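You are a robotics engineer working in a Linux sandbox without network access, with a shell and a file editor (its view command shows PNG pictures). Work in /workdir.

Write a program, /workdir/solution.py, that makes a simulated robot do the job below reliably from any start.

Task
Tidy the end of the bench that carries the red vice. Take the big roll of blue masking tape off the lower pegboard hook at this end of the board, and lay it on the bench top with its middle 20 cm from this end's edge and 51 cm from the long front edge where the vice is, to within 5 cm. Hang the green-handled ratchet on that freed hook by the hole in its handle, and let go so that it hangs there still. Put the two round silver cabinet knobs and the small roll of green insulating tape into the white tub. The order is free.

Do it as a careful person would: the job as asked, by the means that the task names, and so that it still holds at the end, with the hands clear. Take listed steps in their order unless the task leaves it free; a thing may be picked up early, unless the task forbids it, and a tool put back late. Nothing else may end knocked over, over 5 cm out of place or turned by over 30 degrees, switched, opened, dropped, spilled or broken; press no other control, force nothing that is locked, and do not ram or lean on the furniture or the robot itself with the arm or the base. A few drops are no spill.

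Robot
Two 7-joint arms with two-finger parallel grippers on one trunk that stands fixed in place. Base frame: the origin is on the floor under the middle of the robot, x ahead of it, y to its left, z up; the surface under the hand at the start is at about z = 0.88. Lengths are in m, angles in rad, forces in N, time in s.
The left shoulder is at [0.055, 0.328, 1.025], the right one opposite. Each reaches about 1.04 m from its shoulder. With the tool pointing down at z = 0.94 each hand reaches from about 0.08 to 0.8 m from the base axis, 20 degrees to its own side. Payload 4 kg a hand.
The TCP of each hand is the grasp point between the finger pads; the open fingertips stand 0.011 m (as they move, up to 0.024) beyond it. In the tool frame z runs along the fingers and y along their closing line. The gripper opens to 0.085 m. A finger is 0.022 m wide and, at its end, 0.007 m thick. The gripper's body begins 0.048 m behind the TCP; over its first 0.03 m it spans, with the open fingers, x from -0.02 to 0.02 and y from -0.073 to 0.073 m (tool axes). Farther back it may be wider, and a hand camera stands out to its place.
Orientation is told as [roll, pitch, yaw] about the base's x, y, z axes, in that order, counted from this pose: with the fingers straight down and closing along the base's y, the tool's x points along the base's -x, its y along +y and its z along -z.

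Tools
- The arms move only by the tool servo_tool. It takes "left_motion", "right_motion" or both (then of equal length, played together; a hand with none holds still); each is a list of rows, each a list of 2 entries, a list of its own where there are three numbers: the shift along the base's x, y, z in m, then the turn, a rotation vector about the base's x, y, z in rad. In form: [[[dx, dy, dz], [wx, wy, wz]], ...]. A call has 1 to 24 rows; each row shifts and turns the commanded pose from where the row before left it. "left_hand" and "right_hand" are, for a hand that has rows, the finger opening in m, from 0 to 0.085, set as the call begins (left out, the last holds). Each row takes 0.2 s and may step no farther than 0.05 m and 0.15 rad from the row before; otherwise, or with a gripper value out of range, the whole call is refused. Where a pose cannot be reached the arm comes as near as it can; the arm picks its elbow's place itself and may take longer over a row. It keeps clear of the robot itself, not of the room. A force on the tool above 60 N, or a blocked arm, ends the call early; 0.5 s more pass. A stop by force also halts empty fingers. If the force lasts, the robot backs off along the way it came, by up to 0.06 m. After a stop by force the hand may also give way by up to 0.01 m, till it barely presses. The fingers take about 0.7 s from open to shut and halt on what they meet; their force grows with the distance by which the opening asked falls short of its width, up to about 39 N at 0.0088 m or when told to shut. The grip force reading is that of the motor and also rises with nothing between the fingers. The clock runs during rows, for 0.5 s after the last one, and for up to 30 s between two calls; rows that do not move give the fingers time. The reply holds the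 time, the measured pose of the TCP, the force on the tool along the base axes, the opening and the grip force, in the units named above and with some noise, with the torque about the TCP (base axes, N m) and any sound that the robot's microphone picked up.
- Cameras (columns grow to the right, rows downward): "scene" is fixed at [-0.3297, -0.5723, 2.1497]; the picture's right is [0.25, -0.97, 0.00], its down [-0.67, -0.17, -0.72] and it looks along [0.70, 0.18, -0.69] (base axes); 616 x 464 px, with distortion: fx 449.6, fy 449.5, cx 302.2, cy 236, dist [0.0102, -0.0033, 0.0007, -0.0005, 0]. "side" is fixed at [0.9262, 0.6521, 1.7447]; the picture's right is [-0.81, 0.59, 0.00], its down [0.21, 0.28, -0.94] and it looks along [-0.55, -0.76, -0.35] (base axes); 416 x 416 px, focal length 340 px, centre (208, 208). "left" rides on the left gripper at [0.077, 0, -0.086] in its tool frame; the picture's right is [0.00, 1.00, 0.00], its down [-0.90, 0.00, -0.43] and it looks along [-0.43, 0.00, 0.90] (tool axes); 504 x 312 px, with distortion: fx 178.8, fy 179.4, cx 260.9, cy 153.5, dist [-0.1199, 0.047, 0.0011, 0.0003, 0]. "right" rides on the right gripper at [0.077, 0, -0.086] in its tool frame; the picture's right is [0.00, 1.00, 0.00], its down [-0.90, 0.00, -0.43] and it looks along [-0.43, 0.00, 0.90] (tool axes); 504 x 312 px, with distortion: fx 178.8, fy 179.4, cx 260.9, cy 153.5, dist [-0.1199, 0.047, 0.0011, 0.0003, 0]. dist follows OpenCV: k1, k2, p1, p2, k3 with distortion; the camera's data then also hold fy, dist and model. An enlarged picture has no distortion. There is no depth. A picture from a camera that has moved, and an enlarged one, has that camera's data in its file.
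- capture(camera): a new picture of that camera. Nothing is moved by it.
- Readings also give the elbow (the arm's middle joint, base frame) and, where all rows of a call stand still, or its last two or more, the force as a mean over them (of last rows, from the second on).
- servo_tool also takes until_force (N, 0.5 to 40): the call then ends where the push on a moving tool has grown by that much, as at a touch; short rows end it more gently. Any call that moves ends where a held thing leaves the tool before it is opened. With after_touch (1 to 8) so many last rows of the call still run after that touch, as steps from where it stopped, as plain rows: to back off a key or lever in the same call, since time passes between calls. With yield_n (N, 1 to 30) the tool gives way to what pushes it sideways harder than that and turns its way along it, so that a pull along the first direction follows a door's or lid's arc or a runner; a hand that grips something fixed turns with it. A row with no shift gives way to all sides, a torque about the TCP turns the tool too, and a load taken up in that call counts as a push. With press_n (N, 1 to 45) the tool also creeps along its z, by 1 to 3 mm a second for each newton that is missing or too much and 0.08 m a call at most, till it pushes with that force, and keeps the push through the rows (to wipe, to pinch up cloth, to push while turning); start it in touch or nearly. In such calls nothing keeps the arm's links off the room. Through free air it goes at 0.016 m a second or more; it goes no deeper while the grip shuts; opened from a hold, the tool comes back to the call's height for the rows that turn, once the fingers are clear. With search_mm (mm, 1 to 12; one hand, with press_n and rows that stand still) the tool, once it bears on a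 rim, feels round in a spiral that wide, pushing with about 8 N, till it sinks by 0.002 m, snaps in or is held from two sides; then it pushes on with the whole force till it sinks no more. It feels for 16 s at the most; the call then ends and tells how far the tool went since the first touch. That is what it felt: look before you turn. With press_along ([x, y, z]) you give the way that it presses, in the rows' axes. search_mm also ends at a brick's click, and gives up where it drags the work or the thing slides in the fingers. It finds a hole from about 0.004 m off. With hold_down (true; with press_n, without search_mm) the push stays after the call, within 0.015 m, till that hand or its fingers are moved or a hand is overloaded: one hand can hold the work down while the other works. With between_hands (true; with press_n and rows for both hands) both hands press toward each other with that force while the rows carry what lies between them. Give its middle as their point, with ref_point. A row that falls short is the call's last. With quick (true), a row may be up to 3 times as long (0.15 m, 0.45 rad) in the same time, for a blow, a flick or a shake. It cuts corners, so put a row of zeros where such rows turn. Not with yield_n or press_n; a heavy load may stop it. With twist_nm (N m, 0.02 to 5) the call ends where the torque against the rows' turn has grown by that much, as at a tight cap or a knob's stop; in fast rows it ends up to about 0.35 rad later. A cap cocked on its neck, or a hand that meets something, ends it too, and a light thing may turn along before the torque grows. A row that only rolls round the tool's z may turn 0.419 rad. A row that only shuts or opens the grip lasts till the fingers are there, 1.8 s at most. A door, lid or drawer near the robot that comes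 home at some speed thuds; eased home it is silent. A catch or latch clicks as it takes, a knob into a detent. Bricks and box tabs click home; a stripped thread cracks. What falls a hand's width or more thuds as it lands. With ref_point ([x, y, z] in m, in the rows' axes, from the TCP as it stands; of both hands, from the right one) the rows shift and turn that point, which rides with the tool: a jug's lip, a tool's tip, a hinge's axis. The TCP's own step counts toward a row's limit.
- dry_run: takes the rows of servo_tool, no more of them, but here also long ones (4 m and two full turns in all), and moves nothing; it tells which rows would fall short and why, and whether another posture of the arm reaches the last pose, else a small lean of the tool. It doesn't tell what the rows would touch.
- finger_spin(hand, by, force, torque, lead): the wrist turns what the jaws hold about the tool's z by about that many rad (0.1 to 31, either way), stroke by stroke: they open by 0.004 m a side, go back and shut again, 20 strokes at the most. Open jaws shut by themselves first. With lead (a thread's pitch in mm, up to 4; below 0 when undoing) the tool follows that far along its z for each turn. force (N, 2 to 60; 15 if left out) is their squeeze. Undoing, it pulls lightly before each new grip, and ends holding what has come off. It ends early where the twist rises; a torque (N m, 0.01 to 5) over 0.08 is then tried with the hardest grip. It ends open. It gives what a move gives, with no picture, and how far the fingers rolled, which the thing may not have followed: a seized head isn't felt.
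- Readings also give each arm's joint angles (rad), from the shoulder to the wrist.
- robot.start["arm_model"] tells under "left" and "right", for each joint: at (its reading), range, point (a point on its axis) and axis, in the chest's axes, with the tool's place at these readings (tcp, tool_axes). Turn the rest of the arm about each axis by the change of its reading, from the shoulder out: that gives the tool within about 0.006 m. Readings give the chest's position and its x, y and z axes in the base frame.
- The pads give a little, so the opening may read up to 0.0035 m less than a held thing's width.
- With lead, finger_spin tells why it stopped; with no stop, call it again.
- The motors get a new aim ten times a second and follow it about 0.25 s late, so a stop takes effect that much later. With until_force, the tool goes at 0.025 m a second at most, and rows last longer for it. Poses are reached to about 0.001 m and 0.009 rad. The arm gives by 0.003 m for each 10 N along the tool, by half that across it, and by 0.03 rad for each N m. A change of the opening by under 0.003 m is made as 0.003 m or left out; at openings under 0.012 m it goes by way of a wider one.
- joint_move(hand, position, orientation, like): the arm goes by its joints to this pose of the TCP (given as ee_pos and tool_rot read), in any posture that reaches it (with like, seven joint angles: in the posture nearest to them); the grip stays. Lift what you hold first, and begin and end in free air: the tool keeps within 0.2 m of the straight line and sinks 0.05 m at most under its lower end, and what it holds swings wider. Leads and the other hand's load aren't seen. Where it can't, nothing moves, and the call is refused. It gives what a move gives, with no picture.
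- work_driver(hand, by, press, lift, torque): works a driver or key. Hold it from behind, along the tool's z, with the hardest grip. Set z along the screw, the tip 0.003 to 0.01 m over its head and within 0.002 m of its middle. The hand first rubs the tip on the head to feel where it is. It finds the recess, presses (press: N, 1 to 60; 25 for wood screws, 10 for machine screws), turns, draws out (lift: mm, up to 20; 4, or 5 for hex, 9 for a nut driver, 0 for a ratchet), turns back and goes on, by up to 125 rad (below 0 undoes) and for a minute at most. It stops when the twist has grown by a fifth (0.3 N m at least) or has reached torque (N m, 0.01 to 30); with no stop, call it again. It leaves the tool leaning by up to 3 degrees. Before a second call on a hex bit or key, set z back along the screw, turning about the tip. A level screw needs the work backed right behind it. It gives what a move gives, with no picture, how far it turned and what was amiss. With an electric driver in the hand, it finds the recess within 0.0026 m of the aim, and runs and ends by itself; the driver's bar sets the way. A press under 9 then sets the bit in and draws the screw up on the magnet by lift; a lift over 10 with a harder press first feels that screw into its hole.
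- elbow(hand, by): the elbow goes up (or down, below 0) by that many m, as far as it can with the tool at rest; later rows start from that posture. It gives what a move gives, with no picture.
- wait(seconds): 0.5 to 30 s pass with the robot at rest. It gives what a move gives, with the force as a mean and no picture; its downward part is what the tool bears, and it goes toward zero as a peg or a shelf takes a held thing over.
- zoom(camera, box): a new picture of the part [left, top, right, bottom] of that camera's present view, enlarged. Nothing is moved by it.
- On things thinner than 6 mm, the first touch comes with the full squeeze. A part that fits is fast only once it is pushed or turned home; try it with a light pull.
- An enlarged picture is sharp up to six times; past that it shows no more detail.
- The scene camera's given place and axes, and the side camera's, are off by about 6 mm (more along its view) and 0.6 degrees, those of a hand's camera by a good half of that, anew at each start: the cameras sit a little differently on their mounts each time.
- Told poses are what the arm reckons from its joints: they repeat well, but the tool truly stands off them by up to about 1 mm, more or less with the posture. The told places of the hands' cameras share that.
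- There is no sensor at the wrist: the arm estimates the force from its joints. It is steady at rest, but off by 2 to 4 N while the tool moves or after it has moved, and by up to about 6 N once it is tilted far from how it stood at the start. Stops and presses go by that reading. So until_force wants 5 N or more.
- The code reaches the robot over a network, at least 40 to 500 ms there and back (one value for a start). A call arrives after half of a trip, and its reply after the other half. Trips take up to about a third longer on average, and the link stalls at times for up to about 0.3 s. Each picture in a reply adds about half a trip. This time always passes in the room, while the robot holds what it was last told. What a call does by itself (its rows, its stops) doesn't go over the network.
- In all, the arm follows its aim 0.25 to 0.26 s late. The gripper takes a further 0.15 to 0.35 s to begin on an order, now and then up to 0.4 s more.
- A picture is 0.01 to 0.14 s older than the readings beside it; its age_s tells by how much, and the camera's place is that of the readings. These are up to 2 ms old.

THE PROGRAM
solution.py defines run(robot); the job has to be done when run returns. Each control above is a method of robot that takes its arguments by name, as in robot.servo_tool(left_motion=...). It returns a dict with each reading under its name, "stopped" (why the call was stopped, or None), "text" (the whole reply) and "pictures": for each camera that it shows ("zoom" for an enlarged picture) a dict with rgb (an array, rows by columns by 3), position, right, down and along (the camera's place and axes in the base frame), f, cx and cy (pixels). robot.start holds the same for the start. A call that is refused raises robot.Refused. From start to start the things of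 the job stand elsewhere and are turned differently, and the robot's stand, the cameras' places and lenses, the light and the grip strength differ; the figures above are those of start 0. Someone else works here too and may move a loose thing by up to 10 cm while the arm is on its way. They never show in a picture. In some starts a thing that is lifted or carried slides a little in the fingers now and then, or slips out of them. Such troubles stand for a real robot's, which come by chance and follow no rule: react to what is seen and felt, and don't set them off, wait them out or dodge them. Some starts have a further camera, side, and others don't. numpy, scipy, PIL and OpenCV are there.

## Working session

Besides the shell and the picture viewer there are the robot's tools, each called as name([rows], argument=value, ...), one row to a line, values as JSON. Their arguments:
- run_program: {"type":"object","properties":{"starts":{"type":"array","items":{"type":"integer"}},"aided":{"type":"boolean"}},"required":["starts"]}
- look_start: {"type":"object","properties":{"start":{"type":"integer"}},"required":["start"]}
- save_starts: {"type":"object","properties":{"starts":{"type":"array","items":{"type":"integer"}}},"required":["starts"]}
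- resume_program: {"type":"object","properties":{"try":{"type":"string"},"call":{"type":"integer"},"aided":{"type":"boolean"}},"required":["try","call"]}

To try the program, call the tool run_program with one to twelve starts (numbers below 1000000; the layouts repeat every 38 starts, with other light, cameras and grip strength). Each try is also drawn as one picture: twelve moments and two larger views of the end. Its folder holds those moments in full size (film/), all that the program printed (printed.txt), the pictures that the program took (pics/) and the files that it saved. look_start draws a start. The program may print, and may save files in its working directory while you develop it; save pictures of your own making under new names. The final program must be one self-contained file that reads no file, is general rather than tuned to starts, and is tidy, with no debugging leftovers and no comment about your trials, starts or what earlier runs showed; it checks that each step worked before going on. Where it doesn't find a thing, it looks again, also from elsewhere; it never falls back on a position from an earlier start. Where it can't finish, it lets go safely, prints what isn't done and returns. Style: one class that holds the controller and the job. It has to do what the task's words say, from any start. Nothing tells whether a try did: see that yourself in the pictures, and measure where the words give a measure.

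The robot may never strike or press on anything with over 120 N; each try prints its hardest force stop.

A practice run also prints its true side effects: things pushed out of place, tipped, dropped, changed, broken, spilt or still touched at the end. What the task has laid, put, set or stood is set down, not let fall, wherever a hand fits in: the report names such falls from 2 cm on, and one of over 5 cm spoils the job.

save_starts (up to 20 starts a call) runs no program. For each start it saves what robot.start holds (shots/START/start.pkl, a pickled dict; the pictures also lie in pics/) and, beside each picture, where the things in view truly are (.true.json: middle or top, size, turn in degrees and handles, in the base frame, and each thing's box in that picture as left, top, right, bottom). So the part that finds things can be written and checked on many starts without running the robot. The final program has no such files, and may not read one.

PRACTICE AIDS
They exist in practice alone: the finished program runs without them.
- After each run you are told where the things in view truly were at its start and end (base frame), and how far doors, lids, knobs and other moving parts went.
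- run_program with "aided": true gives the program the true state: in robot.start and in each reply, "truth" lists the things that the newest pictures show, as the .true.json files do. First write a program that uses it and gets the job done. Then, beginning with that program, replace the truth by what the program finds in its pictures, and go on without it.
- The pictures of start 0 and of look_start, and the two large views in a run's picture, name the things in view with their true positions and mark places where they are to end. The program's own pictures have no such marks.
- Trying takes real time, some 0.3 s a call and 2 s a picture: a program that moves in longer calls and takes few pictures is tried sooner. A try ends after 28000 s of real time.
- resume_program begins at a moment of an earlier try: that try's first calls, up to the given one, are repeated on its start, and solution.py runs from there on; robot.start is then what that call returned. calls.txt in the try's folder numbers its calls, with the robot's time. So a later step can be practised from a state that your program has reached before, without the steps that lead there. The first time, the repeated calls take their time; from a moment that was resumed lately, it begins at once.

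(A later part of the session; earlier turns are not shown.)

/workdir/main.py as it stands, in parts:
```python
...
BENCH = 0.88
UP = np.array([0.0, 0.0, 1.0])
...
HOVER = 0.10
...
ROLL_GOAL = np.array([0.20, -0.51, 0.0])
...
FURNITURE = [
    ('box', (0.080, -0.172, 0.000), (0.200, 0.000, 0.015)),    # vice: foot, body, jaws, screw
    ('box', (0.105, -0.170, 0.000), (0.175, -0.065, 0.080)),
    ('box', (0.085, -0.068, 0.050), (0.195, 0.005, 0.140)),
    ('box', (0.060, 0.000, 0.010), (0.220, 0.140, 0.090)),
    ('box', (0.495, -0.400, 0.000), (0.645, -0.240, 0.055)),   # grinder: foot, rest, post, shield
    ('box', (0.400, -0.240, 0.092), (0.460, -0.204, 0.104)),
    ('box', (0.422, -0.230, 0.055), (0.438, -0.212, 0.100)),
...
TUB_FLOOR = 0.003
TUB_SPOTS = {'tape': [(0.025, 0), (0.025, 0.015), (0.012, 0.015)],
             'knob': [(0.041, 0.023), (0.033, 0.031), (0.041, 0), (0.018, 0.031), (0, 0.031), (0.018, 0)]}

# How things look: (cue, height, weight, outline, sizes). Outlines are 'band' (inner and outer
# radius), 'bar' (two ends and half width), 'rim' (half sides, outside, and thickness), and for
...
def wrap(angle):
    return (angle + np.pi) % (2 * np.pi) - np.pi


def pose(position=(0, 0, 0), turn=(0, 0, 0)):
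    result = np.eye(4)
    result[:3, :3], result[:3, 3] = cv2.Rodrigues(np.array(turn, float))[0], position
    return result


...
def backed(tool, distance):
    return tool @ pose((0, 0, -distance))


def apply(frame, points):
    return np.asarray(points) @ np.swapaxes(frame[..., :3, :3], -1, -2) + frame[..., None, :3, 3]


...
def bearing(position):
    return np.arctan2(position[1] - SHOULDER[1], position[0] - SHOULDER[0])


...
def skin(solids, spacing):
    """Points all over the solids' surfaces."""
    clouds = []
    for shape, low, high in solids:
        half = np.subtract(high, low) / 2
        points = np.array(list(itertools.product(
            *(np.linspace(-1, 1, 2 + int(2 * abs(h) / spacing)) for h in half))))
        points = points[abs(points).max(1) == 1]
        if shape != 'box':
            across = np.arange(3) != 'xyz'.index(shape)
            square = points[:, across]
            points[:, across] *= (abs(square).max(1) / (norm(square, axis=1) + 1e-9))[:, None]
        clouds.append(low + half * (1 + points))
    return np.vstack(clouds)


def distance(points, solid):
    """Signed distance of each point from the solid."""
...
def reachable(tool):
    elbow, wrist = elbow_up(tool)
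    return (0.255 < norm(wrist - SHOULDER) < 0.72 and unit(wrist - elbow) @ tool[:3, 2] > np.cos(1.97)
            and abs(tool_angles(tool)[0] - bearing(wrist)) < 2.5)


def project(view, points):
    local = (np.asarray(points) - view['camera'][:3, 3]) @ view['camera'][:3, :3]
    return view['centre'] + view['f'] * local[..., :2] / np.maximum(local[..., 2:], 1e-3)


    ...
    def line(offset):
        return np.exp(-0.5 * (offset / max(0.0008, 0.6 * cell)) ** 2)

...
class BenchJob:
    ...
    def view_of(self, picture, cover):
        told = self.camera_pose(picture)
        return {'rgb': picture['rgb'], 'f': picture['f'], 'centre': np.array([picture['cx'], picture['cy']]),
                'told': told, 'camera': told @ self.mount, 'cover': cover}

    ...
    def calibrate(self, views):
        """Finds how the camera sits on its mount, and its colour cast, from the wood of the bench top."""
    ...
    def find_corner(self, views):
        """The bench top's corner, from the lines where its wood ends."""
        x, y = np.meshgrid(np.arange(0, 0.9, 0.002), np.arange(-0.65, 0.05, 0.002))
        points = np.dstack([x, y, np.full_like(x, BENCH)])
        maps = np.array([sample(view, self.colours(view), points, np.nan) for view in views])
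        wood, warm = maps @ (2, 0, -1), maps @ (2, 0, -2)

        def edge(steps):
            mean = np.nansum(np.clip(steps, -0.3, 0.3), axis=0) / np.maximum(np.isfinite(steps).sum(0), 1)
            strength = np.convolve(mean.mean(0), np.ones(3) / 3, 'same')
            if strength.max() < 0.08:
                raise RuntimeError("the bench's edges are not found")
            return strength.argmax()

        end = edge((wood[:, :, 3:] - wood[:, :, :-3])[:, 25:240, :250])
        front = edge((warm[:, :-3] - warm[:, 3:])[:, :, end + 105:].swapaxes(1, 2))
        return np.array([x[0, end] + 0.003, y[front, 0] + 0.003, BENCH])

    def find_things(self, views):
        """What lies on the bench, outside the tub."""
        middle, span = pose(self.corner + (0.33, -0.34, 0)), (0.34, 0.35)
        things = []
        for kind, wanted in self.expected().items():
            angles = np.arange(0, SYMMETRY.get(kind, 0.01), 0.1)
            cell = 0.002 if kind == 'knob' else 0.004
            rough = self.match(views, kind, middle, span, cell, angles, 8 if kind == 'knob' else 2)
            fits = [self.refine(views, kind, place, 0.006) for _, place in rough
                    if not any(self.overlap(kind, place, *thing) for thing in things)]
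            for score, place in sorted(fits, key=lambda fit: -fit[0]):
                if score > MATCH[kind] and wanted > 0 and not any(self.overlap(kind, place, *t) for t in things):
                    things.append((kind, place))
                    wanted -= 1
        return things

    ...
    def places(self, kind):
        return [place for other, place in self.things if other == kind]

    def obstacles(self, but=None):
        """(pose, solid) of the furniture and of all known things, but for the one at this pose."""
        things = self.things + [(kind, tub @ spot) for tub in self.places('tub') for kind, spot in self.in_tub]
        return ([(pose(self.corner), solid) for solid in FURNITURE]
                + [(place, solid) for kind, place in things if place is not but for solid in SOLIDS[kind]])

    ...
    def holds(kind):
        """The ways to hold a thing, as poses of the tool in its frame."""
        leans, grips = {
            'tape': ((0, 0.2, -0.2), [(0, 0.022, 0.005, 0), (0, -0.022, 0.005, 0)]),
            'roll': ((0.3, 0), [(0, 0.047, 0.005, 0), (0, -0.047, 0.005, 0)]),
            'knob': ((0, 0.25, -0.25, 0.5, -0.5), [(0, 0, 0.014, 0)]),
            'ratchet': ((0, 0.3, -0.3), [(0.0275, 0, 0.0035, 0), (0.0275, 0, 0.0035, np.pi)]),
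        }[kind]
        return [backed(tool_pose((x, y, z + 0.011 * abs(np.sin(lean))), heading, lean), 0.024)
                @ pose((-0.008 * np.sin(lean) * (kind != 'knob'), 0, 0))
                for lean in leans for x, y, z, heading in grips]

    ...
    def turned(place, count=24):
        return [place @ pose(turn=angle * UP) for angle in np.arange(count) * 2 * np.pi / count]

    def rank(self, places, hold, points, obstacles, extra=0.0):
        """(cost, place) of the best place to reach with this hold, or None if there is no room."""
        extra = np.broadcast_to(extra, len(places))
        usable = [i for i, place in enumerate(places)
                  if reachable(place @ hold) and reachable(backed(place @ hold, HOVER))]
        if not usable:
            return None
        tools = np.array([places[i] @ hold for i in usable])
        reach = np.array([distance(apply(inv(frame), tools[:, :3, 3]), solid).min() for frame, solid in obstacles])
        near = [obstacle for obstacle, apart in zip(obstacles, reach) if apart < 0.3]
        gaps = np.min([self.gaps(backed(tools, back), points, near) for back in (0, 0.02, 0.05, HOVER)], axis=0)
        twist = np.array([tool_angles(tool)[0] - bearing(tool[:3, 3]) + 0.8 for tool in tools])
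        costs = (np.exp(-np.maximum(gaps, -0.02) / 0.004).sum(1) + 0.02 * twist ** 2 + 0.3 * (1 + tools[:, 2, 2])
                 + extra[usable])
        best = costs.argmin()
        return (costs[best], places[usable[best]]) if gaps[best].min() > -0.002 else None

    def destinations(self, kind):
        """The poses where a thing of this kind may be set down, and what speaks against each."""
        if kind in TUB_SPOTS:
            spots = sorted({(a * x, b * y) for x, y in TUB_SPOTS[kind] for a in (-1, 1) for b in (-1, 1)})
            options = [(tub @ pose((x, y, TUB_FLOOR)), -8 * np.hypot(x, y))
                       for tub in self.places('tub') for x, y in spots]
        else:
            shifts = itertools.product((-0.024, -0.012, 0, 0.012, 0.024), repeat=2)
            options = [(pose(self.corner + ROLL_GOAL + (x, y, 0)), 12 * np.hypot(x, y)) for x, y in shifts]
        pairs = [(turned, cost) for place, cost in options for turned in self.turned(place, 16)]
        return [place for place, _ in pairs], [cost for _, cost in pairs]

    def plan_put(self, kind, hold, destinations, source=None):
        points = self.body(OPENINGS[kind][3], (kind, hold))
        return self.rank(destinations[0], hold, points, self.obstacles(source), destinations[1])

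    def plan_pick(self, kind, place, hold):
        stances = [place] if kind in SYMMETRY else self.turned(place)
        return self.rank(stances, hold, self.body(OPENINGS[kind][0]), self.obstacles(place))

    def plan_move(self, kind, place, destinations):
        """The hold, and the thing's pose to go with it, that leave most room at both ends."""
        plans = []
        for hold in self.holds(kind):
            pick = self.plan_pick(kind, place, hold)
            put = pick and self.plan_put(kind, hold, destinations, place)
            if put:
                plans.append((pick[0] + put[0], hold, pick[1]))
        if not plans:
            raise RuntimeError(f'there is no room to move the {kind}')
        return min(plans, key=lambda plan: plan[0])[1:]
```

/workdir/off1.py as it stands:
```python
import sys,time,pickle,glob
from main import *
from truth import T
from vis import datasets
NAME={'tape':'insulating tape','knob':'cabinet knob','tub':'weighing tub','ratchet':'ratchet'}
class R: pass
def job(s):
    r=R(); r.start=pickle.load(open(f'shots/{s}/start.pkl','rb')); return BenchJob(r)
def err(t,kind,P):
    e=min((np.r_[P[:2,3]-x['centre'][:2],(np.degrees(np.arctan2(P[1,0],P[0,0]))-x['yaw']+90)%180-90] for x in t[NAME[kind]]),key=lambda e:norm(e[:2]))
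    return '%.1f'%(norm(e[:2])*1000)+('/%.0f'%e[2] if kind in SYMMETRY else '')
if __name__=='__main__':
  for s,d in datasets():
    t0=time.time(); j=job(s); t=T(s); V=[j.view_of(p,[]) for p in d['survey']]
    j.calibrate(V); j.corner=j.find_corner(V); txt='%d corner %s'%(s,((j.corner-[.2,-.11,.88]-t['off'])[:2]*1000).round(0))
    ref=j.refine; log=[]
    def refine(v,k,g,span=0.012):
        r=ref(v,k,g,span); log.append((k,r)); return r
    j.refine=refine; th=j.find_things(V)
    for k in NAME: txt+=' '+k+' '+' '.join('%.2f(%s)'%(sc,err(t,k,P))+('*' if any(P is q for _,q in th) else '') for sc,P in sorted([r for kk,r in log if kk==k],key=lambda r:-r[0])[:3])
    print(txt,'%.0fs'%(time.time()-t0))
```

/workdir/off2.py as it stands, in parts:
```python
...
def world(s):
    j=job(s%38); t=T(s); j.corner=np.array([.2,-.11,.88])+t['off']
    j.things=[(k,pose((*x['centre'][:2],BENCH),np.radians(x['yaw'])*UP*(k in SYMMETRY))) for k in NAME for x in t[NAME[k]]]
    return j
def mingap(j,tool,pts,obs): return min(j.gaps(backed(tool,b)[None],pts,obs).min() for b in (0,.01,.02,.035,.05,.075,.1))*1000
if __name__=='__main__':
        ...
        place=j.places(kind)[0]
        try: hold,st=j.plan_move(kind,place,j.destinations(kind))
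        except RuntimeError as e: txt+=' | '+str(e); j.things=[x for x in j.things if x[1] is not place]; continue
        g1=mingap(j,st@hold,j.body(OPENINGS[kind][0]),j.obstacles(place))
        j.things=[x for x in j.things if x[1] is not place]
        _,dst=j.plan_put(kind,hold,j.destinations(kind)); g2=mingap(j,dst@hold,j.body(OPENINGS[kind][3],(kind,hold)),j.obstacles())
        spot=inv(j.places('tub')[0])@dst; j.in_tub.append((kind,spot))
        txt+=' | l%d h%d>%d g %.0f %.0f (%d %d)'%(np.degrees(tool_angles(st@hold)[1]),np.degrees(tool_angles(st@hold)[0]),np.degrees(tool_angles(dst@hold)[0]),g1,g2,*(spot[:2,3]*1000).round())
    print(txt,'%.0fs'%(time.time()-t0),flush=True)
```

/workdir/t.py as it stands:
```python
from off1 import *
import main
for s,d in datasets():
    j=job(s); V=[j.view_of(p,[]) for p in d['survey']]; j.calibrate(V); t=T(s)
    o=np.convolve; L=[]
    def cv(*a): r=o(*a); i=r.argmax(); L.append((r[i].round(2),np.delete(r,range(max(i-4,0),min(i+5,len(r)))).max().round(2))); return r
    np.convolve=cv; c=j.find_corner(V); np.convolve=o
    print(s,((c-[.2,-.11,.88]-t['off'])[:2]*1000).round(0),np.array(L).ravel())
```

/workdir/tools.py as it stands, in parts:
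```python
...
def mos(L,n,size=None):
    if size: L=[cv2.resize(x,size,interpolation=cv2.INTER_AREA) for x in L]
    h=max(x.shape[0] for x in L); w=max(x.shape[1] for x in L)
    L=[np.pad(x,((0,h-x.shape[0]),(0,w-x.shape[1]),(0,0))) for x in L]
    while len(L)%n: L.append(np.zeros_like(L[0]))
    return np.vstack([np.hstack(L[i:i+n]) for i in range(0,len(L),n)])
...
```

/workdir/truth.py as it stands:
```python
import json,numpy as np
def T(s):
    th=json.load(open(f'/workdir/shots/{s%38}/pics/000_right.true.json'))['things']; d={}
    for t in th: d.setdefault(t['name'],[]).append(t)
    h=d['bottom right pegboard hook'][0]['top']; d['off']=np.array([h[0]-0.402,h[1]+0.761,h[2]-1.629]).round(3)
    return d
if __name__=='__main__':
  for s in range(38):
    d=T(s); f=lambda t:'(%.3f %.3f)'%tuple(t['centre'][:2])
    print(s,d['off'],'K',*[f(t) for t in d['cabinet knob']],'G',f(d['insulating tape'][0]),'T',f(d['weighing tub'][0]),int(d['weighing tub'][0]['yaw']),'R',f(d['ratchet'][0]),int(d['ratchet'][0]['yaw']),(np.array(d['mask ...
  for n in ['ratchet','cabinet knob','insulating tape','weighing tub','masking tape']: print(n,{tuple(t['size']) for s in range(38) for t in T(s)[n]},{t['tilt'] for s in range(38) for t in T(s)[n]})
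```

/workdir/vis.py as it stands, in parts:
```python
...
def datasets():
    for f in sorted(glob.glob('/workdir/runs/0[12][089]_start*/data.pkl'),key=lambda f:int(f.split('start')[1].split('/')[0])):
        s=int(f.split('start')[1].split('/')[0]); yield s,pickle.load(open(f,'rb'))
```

```bash
cd /workdir && python3 - <<'EOF'
s=open('main.py').read()
a=s.index("        wood, warm = maps @"); b=s.index("    def find_things")
s=s[:a]+'''        seen = np.isfinite(maps).sum(0)
        mean = np.nansum(maps, axis=0) / np.maximum(seen, 1)

        def edge(woodiness, seen):
            profile = np.percentile(woodiness, 75, axis=0)
            covered = seen.mean(0) > 0.5
            rise = np.convolve((profile[3:] - profile[:-3]) * (covered[3:] & covered[:-3]), (1, 1, 1), 'same')
            if rise.max() < 0.3:
                raise RuntimeError("the bench's edges are not found")
            return rise.argmax()

        end = edge((mean @ (2, 0, -1))[25:240, :230], seen[25:240, :230, 0] > 0)
        beside_vice = np.s_[:150:-1, end + 105:]
        front = edge((mean @ (1, 0, -1))[beside_vice].T, seen[beside_vice][..., 0].T > 0)
        return np.array([x[0, end] + 0.003, y[-1 - front, 0] - 0.003, BENCH])

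'''+s[b:]
s=s.replace("""'knob': [(0.041, 0.023), (0.033, 0.031), (0.041, 0), (0.018, 0.031), (0, 0.031), (0.018, 0)]}""","""'knob': [(0.041, 0.02), (0.031, 0.031), (0.016, 0.031), (0, 0.031), (0.026, 0.018),
                      (0.013, 0.018), (0, 0.018), (0.041, 0), (0.02, 0)]}""")
s=s.replace("-8 * np.hypot(x, y))","-10 * np.hypot(x, y) + 0.6 * (kind == 'knob' and y == 0))")
s=s.replace("for back in (0, 0.02, 0.05, HOVER)], axis=0)","\n                       for back in np.linspace(0, HOVER, 8)], axis=0)").replace("near) \n","near)\n")
open('main.py','w').write(s)
EOF
python3 t.py | tr '\n' ';'; python3 off2.py 0 18 20 26 11 32 24 &  python3 off2.py 22 3 15 10 30 16 35; wait
```

```text
0 [1. 1.] [2.93 0.24 0.58 0.16];1 [ 1. -1.] [2.85 0.19 0.59 0.13];2 [ 1. -1.] [2.82 0.2  0.56 0.15];3 [-1. -1.] [2.65 0.58 0.62 0.13];4 [-1. -1.] [2.8  0.24 0.56 0.13];5 [-1. -1.] [2.93 0.29 0.6  0.16];7 [ 1. -1.] [3.04 0.19 0.51 0.17];8 [-1.  1.] [2.97 0.26 0.56 0.13];10 [ 1. -1.] [3.   0.46 0.61 0.14];12 [-1. -1.] [2.79 0.37 0.61 0.12];13 [ 1. -1.] [3.08 0.24 0.61 0.15];15 [ 1. -1.] [1.64 1.09 0.55 0.12];17 [-1. -1.] [3.23 0.21 0.61 0.15];20 [-1.  1.] [2.46 0.25 0.6  0.12];22 [-1. -1.] [2.67 0.31 0.62 0.13];22 | l-11 h-75>76 g 32 6 (-25 0) | l0 h-120>9 g 13 6 (41 20) | l28 h-45>-81 g 19 4 (31 -31) 18s
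0 | l11 h-90>5 g 14 6 (-25 0) | l0 h14>-84 g 14 6 (41 -20) | l28 h-90>-16 g 18 5 (31 31) 23s
3 | l11 h29>-89 g 22 6 (25 0) | l-14 h-15>-133 g 16 3 (-26 -18) | l14 h-90>0 g 123 1 (-31 31) 16s
18 | l-11 h-30>82 g 35 2 (-12 -15) | l0 h-45>15 g 35 1 (-31 31) | l-28 h-75>83 g 72 -1 (26 18) 17s
15 | l11 h-15>-84 g 34 6 (25 0) | l-14 h-120>-62 g 22 3 (-26 18) | l0 h-104>-17 g 21 1 (-31 -31) 13s
20 | l11 h-90>11 g 15 2 (-12 15) | l-14 h-120>-145 g 20 -1 (-31 -31) | l28 h-104>-78 g 34 -1 (31 31) 18s
10 | l0 h-30>3 g 43 6 (-25 0) | l-28 h-150>-86 g 16 5 (41 20) | l-28 h-135>-153 g 13 5 (31 -31) 17s
30 | l0 h-45>64 g 25 6 (-25 0) | l28 h0>-25 g 15 1 (31 31) | l0 h0>64 g 8 2 (26 -18) 9s
26 | l-11 h90>9 g -6 6 (-25 0) | l14 h-59>-79 g 58 6 (41 -20) | l-14 h0>100 g 15 6 (41 20) 19s
16 | l-11 h-59>93 g 45 6 (-25 0) | l0 h-59>25 g 36 6 (41 20) | l0 h-45>25 g 26 6 (41 -20) 18s
11 | l11 h-59>-125 g 44 2 (-12 -15) | l0 h-104>77 g 120 -1 (-31 31) | l28 h75>-102 g 28 -1 (41 -20) 15s
32 | l-11 h-75>121 g 33 2 (12 -15) | l-28 h-90>122 g 48 1 (-16 31) | l-14 h-45>122 g 30 1 (31 31) 13s
35 | l11 h-30>-67 g 52 6 (25 0) | l0 h-45>22 g 23 7 (-26 -18) | l-28 h-75>-157 g 37 1 (-31 31) 19s
24 | l-11 h-30>79 g 18 -1 (25 15) | l-14 h-45>102 g 21 1 (-26 18) | l28 h-90>-78 g 61 -5 (-31 31) 18s
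```

```bash
cd /workdir && python3 - <<'EOF'
s=open('main.py').read()
s=s.replace("""            profile = np.percentile(woodiness, 75, axis=0)
""","""            profile = np.percentile(woodiness, 75, axis=0)
            profile = np.maximum(profile, profile.max() - 1)
""")
open('main.py','w').write(s)
EOF
python3 t.py | tr '\n' ';' | cut -c1-700
cat > t2.py <<'EOF'
from off2 import *
ims=[]
for s in (18,20,24,26):
    j=world(s); tub=j.places('tub')[0]; c=np.array([.64,-.31])+T(s)['off'][:2]
    im=np.full((300,300,3),255,np.uint8); px=lambda P:((P[:,:2]-c)*[1000,-1000]+150).astype(np.int32)
    for fr,so in j.obstacles():
        P=apply(fr,skin([so],0.01)); cv2.polylines(im,[cv2.convexHull(px(P))],True,(0,0,200) if P[:,2].max()>0.96 else (0,0,0),1)
    ims.append(im)
cv2.imwrite('view/a.png',np.hstack(ims))
EOF
python3 t2.py
```

```text
0 [1. 1.] [2.23 0.24 0.58 0.16];1 [ 1. -1.] [2.28 0.19 0.59 0.13];2 [ 1. -1.] [2.24 0.2  0.56 0.15];3 [ 1. -1.] [2.09 0.58 0.62 0.13];4 [ 1. -1.] [1.93 0.24 0.56 0.13];5 [-1. -1.] [2.27 0.29 0.6  0.16];7 [ 1. -1.] [2.11 0.19 0.51 0.17];8 [1. 1.] [2.29 0.26 0.56 0.13];10 [ 1. -1.] [2.14 0.35 0.61 0.14];12 [ 1. -1.] [1.94 0.37 0.61 0.12];13 [ 1. -1.] [2.18 0.24 0.61 0.15];15 [ 1. -1.] [1.64 0.81 0.55 0.12];17 [-1. -1.] [1.93 0.21 0.61 0.15];20 [1. 1.] [2.02 0.25 0.6  0.12];22 [ 1. -1.] [1.91 0.31 0.62 0.13];
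```

View /workdir/view/a.png

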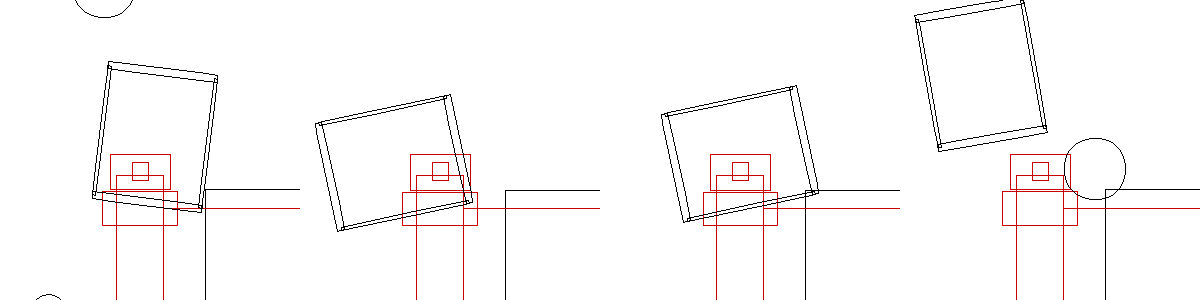

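```bash
cd /workdir && cat > t2.py <<'EOF'
from off1 import *
from tools import mos
ims=[]
for s,d in datasets():
    if s not in (8,10,17): continue
    j=job(s); V=[j.view_of(p,[]) for p in d['survey']]; j.calibrate(V); c=j.find_corner(V)
    v=V[3]; im=(255*(v['rgb'][...,::-1]/255.)**0.6).astype('uint8'); k=3; im=cv2.resize(im,None,fx=k,fy=k,interpolation=cv2.INTER_CUBIC)
    for so in FURNITURE[4:7]:
        P=np.array(list(itertools.product(*zip(so[1],so[2]))))+c; u=(project(v,P)*k+1).astype(int)
        for a in range(8):
            for b in range(a):
                if bin(a^b).count('1')==1: cv2.line(im,tuple(map(int,u[a])),tuple(map(int,u[b])),(0,255,255),1)
    m=(project(v,[c+(.5,-.24,.04)])[0]*k).astype(int); ims.append(im[max(0,m[1]-160):m[1]+200,max(0,m[0]-250):m[0]+200])
cv2.imwrite('view/a.png',mos(ims,3))
EOF
python3 t2.py
```

```text
(no output)
```

View /workdir/view/a.png

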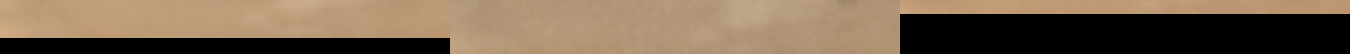

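```bash
cd /workdir && sed -i 's/v=V\[3\]/v=V[4]/; s/ims.append(im\[max(0,m\[1\]-160):m\[1\]+200,max(0,m\[0\]-250):m\[0\]+200\])/print(m); ims.append(im[max(0,m[1]-200):m[1]+250,max(0,m[0]-250):m[0]+200])/' t2.py && python3 t2.py
```

```text
[755 499]
[765 507]
[788 484]
```

View /workdir/view/a.png

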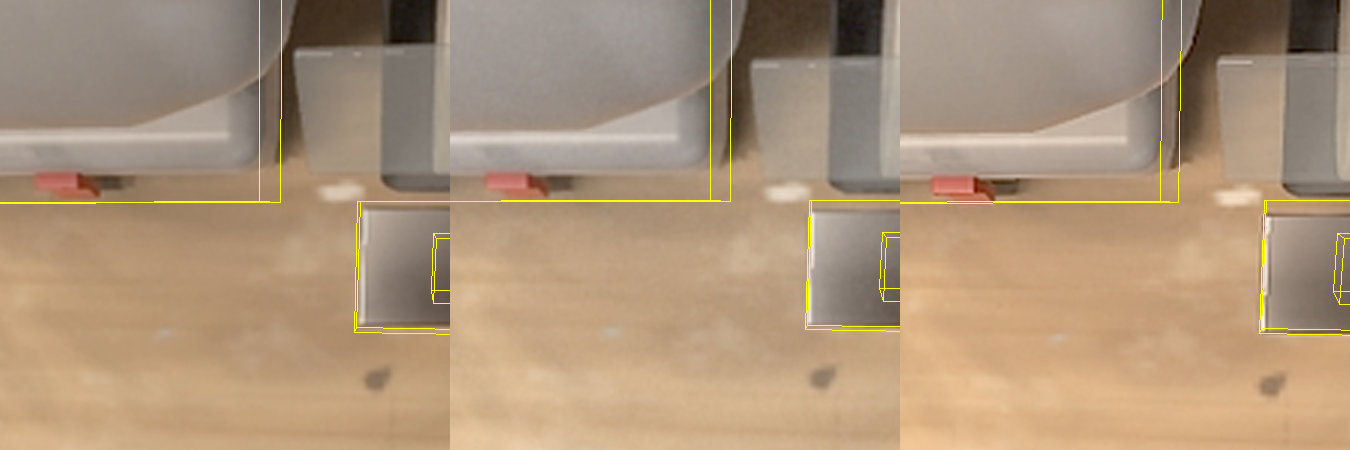

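```bash
cd /workdir && python3 - <<'EOF'
s=open('main.py').read()
s=s.replace("""    ('box', (0.495, -0.400, 0.000), (0.645, -0.240, 0.055)),   # grinder: foot, rest, post, shield
    ('box', (0.400, -0.240, 0.092), (0.460, -0.204, 0.104)),""","""    ('box', (0.495, -0.390, 0.000), (0.645, -0.250, 0.055)),   # grinder: foot, switch, rest, post, shield
    ('box', (0.550, -0.250, 0.010), (0.590, -0.232, 0.045)),
    ('box', (0.400, -0.240, 0.089), (0.460, -0.204, 0.106)),""")
a=s.index("TUB_SPOTS = "); b=s.index("# How things look")
s=s[:a]+'''TUB_SPOTS = {'tape': [(0.025, 0), (0.025, 0.015), (0.012, 0.015), (0, 0.015), (0.025, 0.007)],
             'knob': [(0.041, 0.02), (0.031, 0.031), (0.016, 0.031), (0, 0.031), (0.03, 0.02),
                      (0.015, 0.018), (0, 0.018), (0.041, 0.007), (0.025, 0)]}

'''+s[b:]
a=s.index("    def rank("); b=s.index("    def plan_put")
s=s[:a]+'''    def rank(self, places, costs, hold, points, obstacles):
        """(cost, place) of the best of the places to reach with this hold, or None if there is no room."""
        def crowding(gaps):
            return np.exp(-np.maximum(gaps, -0.02) / 0.004).sum(1)

        tools = np.array(places) @ hold
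        near = [(frame, solid) for frame, solid in obstacles
                if distance(apply(inv(frame), tools[:, :3, 3]), solid).min() < 0.3]
        twist = wrap(np.arctan2(tools[:, 1, 0], tools[:, 0, 0]) - bearing(tools[:, :3, 3].T)) + 0.8
        costs = costs + 0.02 * twist ** 2 + 0.6 * (1 + tools[:, 2, 2])
        order = np.argsort(costs + crowding(self.gaps(tools, points, near)))
        picks = list(itertools.islice(
            (i for i in order if reachable(tools[i]) and reachable(backed(tools[i], HOVER))), 100))
        if not picks:
            return None
        gaps = np.min([self.gaps(backed(tools[picks], back), points, near)
                       for back in np.linspace(0, HOVER, 9)], axis=0)
        costs = costs[picks] + crowding(gaps)
        best = costs.argmin()
        return (costs[best], places[picks[best]]) if gaps[best].min() > -0.003 else None

    def tub_places(self, kind, tub):
        """(pose, cost) of the spots in the tub; the cost tells how badly the other knobs then fit in."""
        def spots(of):
            return sorted({(a * x, b * y) for x, y in TUB_SPOTS[of] for a in (-1, 1) for b in (-1, 1)})

        def squeeze(filled, knobs):
            free = [spot for spot in overhung if all(
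                np.hypot(spot[0] - x, spot[1] - y) > (0.039 if other == 'knob' else 0.053) for other, (x, y) in filled)]
            return knobs and min((overhung[spot] + squeeze(filled + [('knob', spot)], knobs - 1) for spot in free),
                                 default=4)

        overhung = {}
        for x, y in spots('knob'):
            column = apply(tub, [(x, y, z) for z in np.arange(0.05, 0.25, 0.01)]) - self.corner
            room = min(distance(column, solid).min() for solid in FURNITURE)
            overhung[x, y] = min(3, np.exp((0.015 - room) / 0.012))
        filled = [(other, spot[:2, 3]) for other, spot in self.in_tub]
        knobs = max(0, 2 - [other for other, _ in filled + [(kind, None)]].count('knob'))
        return [(tub @ pose((x, y, TUB_FLOOR)), squeeze(filled + [(kind, (x, y))], knobs) - 8 * np.hypot(x, y))
                for x, y in spots(kind)]

    def destinations(self, kind):
        """The poses where a thing of this kind may be set down, and what speaks against each."""
        if kind == 'roll':
            shifts = itertools.product((-0.024, -0.012, 0, 0.012, 0.024), repeat=2)
            options = [(pose(self.corner + ROLL_GOAL + (x, y, 0)), 12 * np.hypot(x, y)) for x, y in shifts]
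        else:
            options = self.tub_places(kind, self.the('tub'))
        pairs = [(turned, cost) for place, cost in options for turned in self.turned(place)]
        return [place for place, _ in pairs], np.array([cost for _, cost in pairs])

'''+s[b:]
s=s.replace("self.rank(destinations[0], hold, points, self.obstacles(source), destinations[1])","self.rank(*destinations, hold, points, self.obstacles(source))")
s=s.replace("self.rank(stances, hold,","self.rank(stances, 0, hold,")
s=s.replace('''    def obstacles(self''','''    def the(self, kind):
        if not self.places(kind):
            raise RuntimeError(f'the {kind} is not found')
        return self.places(kind)[0]

    def obstacles(self''')
s=s.replace("'tape': ((0, 0.2, -0.2),","'tape': ((0, 0.2, -0.2, 0.35, -0.35),")
open('main.py','w').write(s)
EOF
python3 off2.py 0 18 20 26 11 32 24 &  python3 off2.py 22 3 15 10 30 16 35; wait
```

```text
22 | l-11 h-75>84 g 32 6 (-25 0) | l0 h-120>9 g 13 6 (41 -7) | l0 h-15>-81 g 18 6 (31 31) 17s
0 | l11 h-90>5 g 14 6 (-25 7) | l0 h14>-84 g 14 7 (30 -20) | l0 h-60>-84 g 40 6 (41 20) 20s
3 | l11 h29>-89 g 21 6 (25 7) | l-14 h-15>-133 g 16 8 (-30 -20) | l14 h-90>0 g 123 5 (-30 20) 16s
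18 | l-20 h-59>82 g 26 2 (0 -15) | l0 h-45>68 g 35 4 (-41 20) | l-14 h-75>82 g 94 -2 (0 31) 15s
15 | l11 h-15>-91 g 34 6 (25 -7) | l-14 h-120>-32 g 22 5 (-41 7) | l0 h-104>-17 g 21 1 (-31 -31) 13s
20 | l20 h-120>12 g 13 2 (12 15) | l-14 h-120>-153 g 20 2 (-30 -20) | l0 h-105>12 g 48 6 (-41 20) 17s
10 | l0 h-30>3 g 43 6 (-25 0) | l-28 h-150>-86 g 16 5 (41 20) | l-14 h-120>-86 g 11 7 (30 -20) 16s
26 | l-20 h74>40 g -0 6 (25 -7) | l0 h-60>-80 g 50 7 (-30 20) | l0 h0>-80 g 12 6 (-30 -20) 12s
30 | l0 h-30>49 g 47 6 (25 0) | l-14 h-150>65 g 15 5 (-31 -31) | l0 h0>-25 g 8 6 (-41 20) 15s
11 | l20 h-59>-124 g 31 2 (12 -15) | l0 h-104>54 g 120 6 (-41 20) | l0 h-104>54 g 21 6 (-41 -20) 18s
16 | l20 h-60>-64 g 40 6 (-25 -7) | l0 h-59>26 g 36 6 (41 -7) | l0 h-45>-64 g 26 6 (31 31) 18s
32 | l-20 h-90>106 g 45 2 (-12 -15) | l0 h-90>122 g 160 6 (41 20) | l0 h-45>122 g 28 6 (41 -20) 17s
35 | l11 h-45>-67 g 30 6 (-25 0) | l0 h-45>22 g 23 7 (30 -20) | l0 h-75>-67 g 53 6 (31 31) 18s
24 | l-20 h0>101 g 23 -1 (-25 15) | l-14 h-45>102 g 21 4 (30 20) | l-14 h-89>102 g 63 -4 (30 20) 19s
```

```bash
cd /workdir && python3 - <<'EOF'
s=open('main.py').read()
a=s.index("TUB_SPOTS = "); b=s.index("# How things look")
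s=s[:a]+'''TUB_SPOTS = {'tape': ((0, 0.012, 0.025), (0, 0.008, 0.016)),
             'knob': ((0, 0.015, 0.03, 0.041), (0, 0.01, 0.02, 0.031))}

'''+s[b:]
s=s.replace("return sorted({(a * x, b * y) for x, y in TUB_SPOTS[of] for a in (-1, 1) for b in (-1, 1)})","return itertools.product(*(np.union1d(ticks, np.negative(ticks)) for ticks in TUB_SPOTS[of]))")
a=s.index("        order = np.argsort(costs"); b=s.index("    def tub_places")
s=s[:a]+'''        order = np.argsort(costs + crowding(self.gaps(tools, points, near)))
        picks = np.array(list(itertools.islice((i for i in order if reachable(tools[i])), 80)), int)
        plans = []
        for exits, extra in ((-tools[:, :3, 2], 0), (np.tile(UP, (len(tools), 1)), 0.05)):
            usable = [i for i in picks if reachable(pose(HOVER * exits[i]) @ tools[i])]
            if usable:
                gaps = np.min([self.gaps(np.array([pose(back * exits[i]) for i in usable]) @ tools[usable], points, near)
                               for back in np.linspace(0, HOVER, 9)], axis=0)
                plans += [(costs[i] + crowd + extra, places[i], HOVER * exits[i])
                          for i, crowd, gap in zip(usable, crowding(gaps), gaps.min(1)) if gap > -0.003]
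        return min(plans, key=lambda plan: plan[0], default=None)

'''+s[b:]
s=s.replace('"""(cost, place) of the best of the places to reach with this hold, or None if there is no room."""','"""(cost, place, way out) of the best place to reach with this hold, or None if there is no room."""')
s=s.replace("plans.append((pick[0] + put[0], hold, pick[1]))","plans.append((pick[0] + put[0], hold, *pick[1:]))")
s=s.replace("        clouds.append(low + half * (1 + points))","        clouds.append(low + half * (1 + np.vstack([points, np.zeros(3)])))")
s=s.replace('"""Points all over the solids\' surfaces."""','"""Points all over the solids\' surfaces, and their middles."""')
open('main.py','w').write(s)
s=open('off2.py').read()
s=s.replace("def mingap(j,tool,pts,obs): return min(j.gaps(backed(tool,b)[None],pts,obs).min() for b in (0,.01,.02,.035,.05,.075,.1))*1000","def mingap(j,tool,pts,obs,out):\n    g=np.min([j.gaps((pose(out*b)@tool)[None],pts,obs)[0] for b in np.linspace(0,1,21)],0); return '%.0f#%d%s'%(g.min()*1000,g.argmin(),'v'*int(out[2]>0.0999))")
s=s.replace("hold,st=j","hold,st,out=j").replace("j.obstacles(place))","j.obstacles(place),out)").replace("_,dst=","_,dst,out=").replace("j.obstacles())","j.obstacles(),out)").replace("g %.0f %.0f","g %s %s")
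open('off2.py','w').write(s)
EOF
python3 off2.py 18 20 26 11 32 24 &  python3 off2.py 22 3 15 0; wait
```

```text
22 | l11 h-30>-66 g 36#17 10#9 (-12 -8) | l0 h-120>9 g 13#9v 6#16v (41 -10) | l0 h-15>84 g 18#2v 4#16v (30 31) 22s
18 | l-11 h-45>82 g 25#17 2#20 (-12 -16) | l0 h-45>7 g 35#1v 4#18v (-30 31) | l-28 h-75>82 g 72#17 -0#7 (30 20) 27s
3 | l11 h29>-74 g 21#6 11#17 (12 8) | l28 h119>16 g 16#0 5#15v (-41 -10) | l14 h-90>0 g 123#19 1#16v (-41 31) 24s
20 | l-20 h0>-153 g 26#20 2#20 (0 -8) | l-14 h-120>102 g 20#9 1#22v (30 31) | l0 h-105>11 g 48#17v 1#16v (-41 31) 24s
15 | l11 h14>-91 g 20#18 11#18 (-12 -8) | l14 h59>-17 g 22#2 6#16 (41 20) | l14 h-59>-17 g 31#8 6#14v (41 -20) 19s
26 | l-20 h74>9 g -0#18 8#17v (12 -8) | l0 h-60>-80 g 50#21v 6#15v (-41 10) | l-14 h0>-79 g 15#0 1#15v (-41 -31) 15s
11 | l-11 h-59>84 g 34#21 7#20 (12 -8) | l0 h-104>54 g 120#12v 6#15v (-41 10) | l0 h-104>54 g 21#1v 1#15v (-41 -31) 22s
0 | l11 h-90>-8 g 14#1 11#18 (-12 8) | l0 h14>-84 g 14#2v 6#16v (41 -10) | l0 h-60>-84 g 40#1v 1#16v (41 31) 24s
32 | l-20 h-90>106 g 44#8 1#19 (-12 -16) | l0 h-90>121 g 160#21v 6#16v (41 10) | l0 h-45>121 g 28#0v 1#15v (41 -31) 23s
24 | l-20 h-30>71 g 28#2 -1#20 (12 16) | l-14 h-45>102 g 21#0 -2#22v (-30 31) | l-28 h-90>117 g 39#12 -2#20 (-30 -10) 25s
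```

```bash
cd /workdir && wc -l main.py && sed -n '/def rank/,$p' main.py
```

```text
672 main.py
    def rank(self, places, costs, hold, points, obstacles):
        """(cost, place, way out) of the best place to reach with this hold, or None if there is no room."""
        def crowding(gaps):
            return np.exp(-np.maximum(gaps, -0.02) / 0.004).sum(1)

        tools = np.array(places) @ hold
        near = [(frame, solid) for frame, solid in obstacles
                if distance(apply(inv(frame), tools[:, :3, 3]), solid).min() < 0.3]
        twist = wrap(np.arctan2(tools[:, 1, 0], tools[:, 0, 0]) - bearing(tools[:, :3, 3].T)) + 0.8
        costs = costs + 0.02 * twist ** 2 + 0.6 * (1 + tools[:, 2, 2])
        order = np.argsort(costs + crowding(self.gaps(tools, points, near)))
        picks = np.array(list(itertools.islice((i for i in order if reachable(tools[i])), 80)), int)
        plans = []
        for exits, extra in ((-tools[:, :3, 2], 0), (np.tile(UP, (len(tools), 1)), 0.05)):
            usable = [i for i in picks if reachable(pose(HOVER * exits[i]) @ tools[i])]
            if usable:
                gaps = np.min([self.gaps(np.array([pose(back * exits[i]) for i in usable]) @ tools[usable], points, near)
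                               for back in np.linspace(0, HOVER, 9)], axis=0)
                plans += [(costs[i] + crowd + extra, places[i], HOVER * exits[i])
                          for i, crowd, gap in zip(usable, crowding(gaps), gaps.min(1)) if gap > -0.003]
        return min(plans, key=lambda plan: plan[0], default=None)

    def tub_places(self, kind, tub):
        """(pose, cost) of the spots in the tub; the cost tells how badly the other knobs then fit in."""
        def spots(of):
            return itertools.product(*(np.union1d(ticks, np.negative(ticks)) for ticks in TUB_SPOTS[of]))

        def squeeze(filled, knobs):
            free = [spot for spot in overhung if all(
                np.hypot(spot[0] - x, spot[1] - y) > (0.039 if other == 'knob' else 0.053) for other, (x, y) in filled)]
            return knobs and min((overhung[spot] + squeeze(filled + [('knob', spot)], knobs - 1) for spot in free),
                                 default=4)

        overhung = {}
        for x, y in spots('knob'):
            column = apply(tub, [(x, y, z) for z in np.arange(0.05, 0.25, 0.01)]) - self.corner
            room = min(distance(column, solid).min() for solid in FURNITURE)
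            overhung[x, y] = min(3, np.exp((0.015 - room) / 0.012))
        filled = [(other, spot[:2, 3]) for other, spot in self.in_tub]
        knobs = max(0, 2 - [other for other, _ in filled + [(kind, None)]].count('knob'))
        return [(tub @ pose((x, y, TUB_FLOOR)), squeeze(filled + [(kind, (x, y))], knobs) - 8 * np.hypot(x, y))
                for x, y in spots(kind)]

    def destinations(self, kind):
        """The poses where a thing of this kind may be set down, and what speaks against each."""
        if kind == 'roll':
            shifts = itertools.product((-0.024, -0.012, 0, 0.012, 0.024), repeat=2)
            options = [(pose(self.corner + ROLL_GOAL + (x, y, 0)), 12 * np.hypot(x, y)) for x, y in shifts]
        else:
            options = self.tub_places(kind, self.the('tub'))
        pairs = [(turned, cost) for place, cost in options for turned in self.turned(place)]
        return [place for place, _ in pairs], np.array([cost for _, cost in pairs])

    def plan_put(self, kind, hold, destinations, source=None):
        points = self.body(OPENINGS[kind][3], (kind, hold))
        return self.rank(*destinations, hold, points, self.obstacles(source))

    def plan_pick(self, kind, place, hold):
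        stances = [place] if kind in SYMMETRY else self.turned(place)
        return self.rank(stances, 0, hold, self.body(OPENINGS[kind][0]), self.obstacles(place))

    def plan_move(self, kind, place, destinations):
        """The hold, and the thing's pose to go with it, that leave most room at both ends."""
        plans = []
        for hold in self.holds(kind):
            pick = self.plan_pick(kind, place, hold)
            put = pick and self.plan_put(kind, hold, destinations, place)
            if put:
                plans.append((pick[0] + put[0], hold, *pick[1:]))
        if not plans:
            raise RuntimeError(f'there is no room to move the {kind}')
        return min(plans, key=lambda plan: plan[0])[1:]
```

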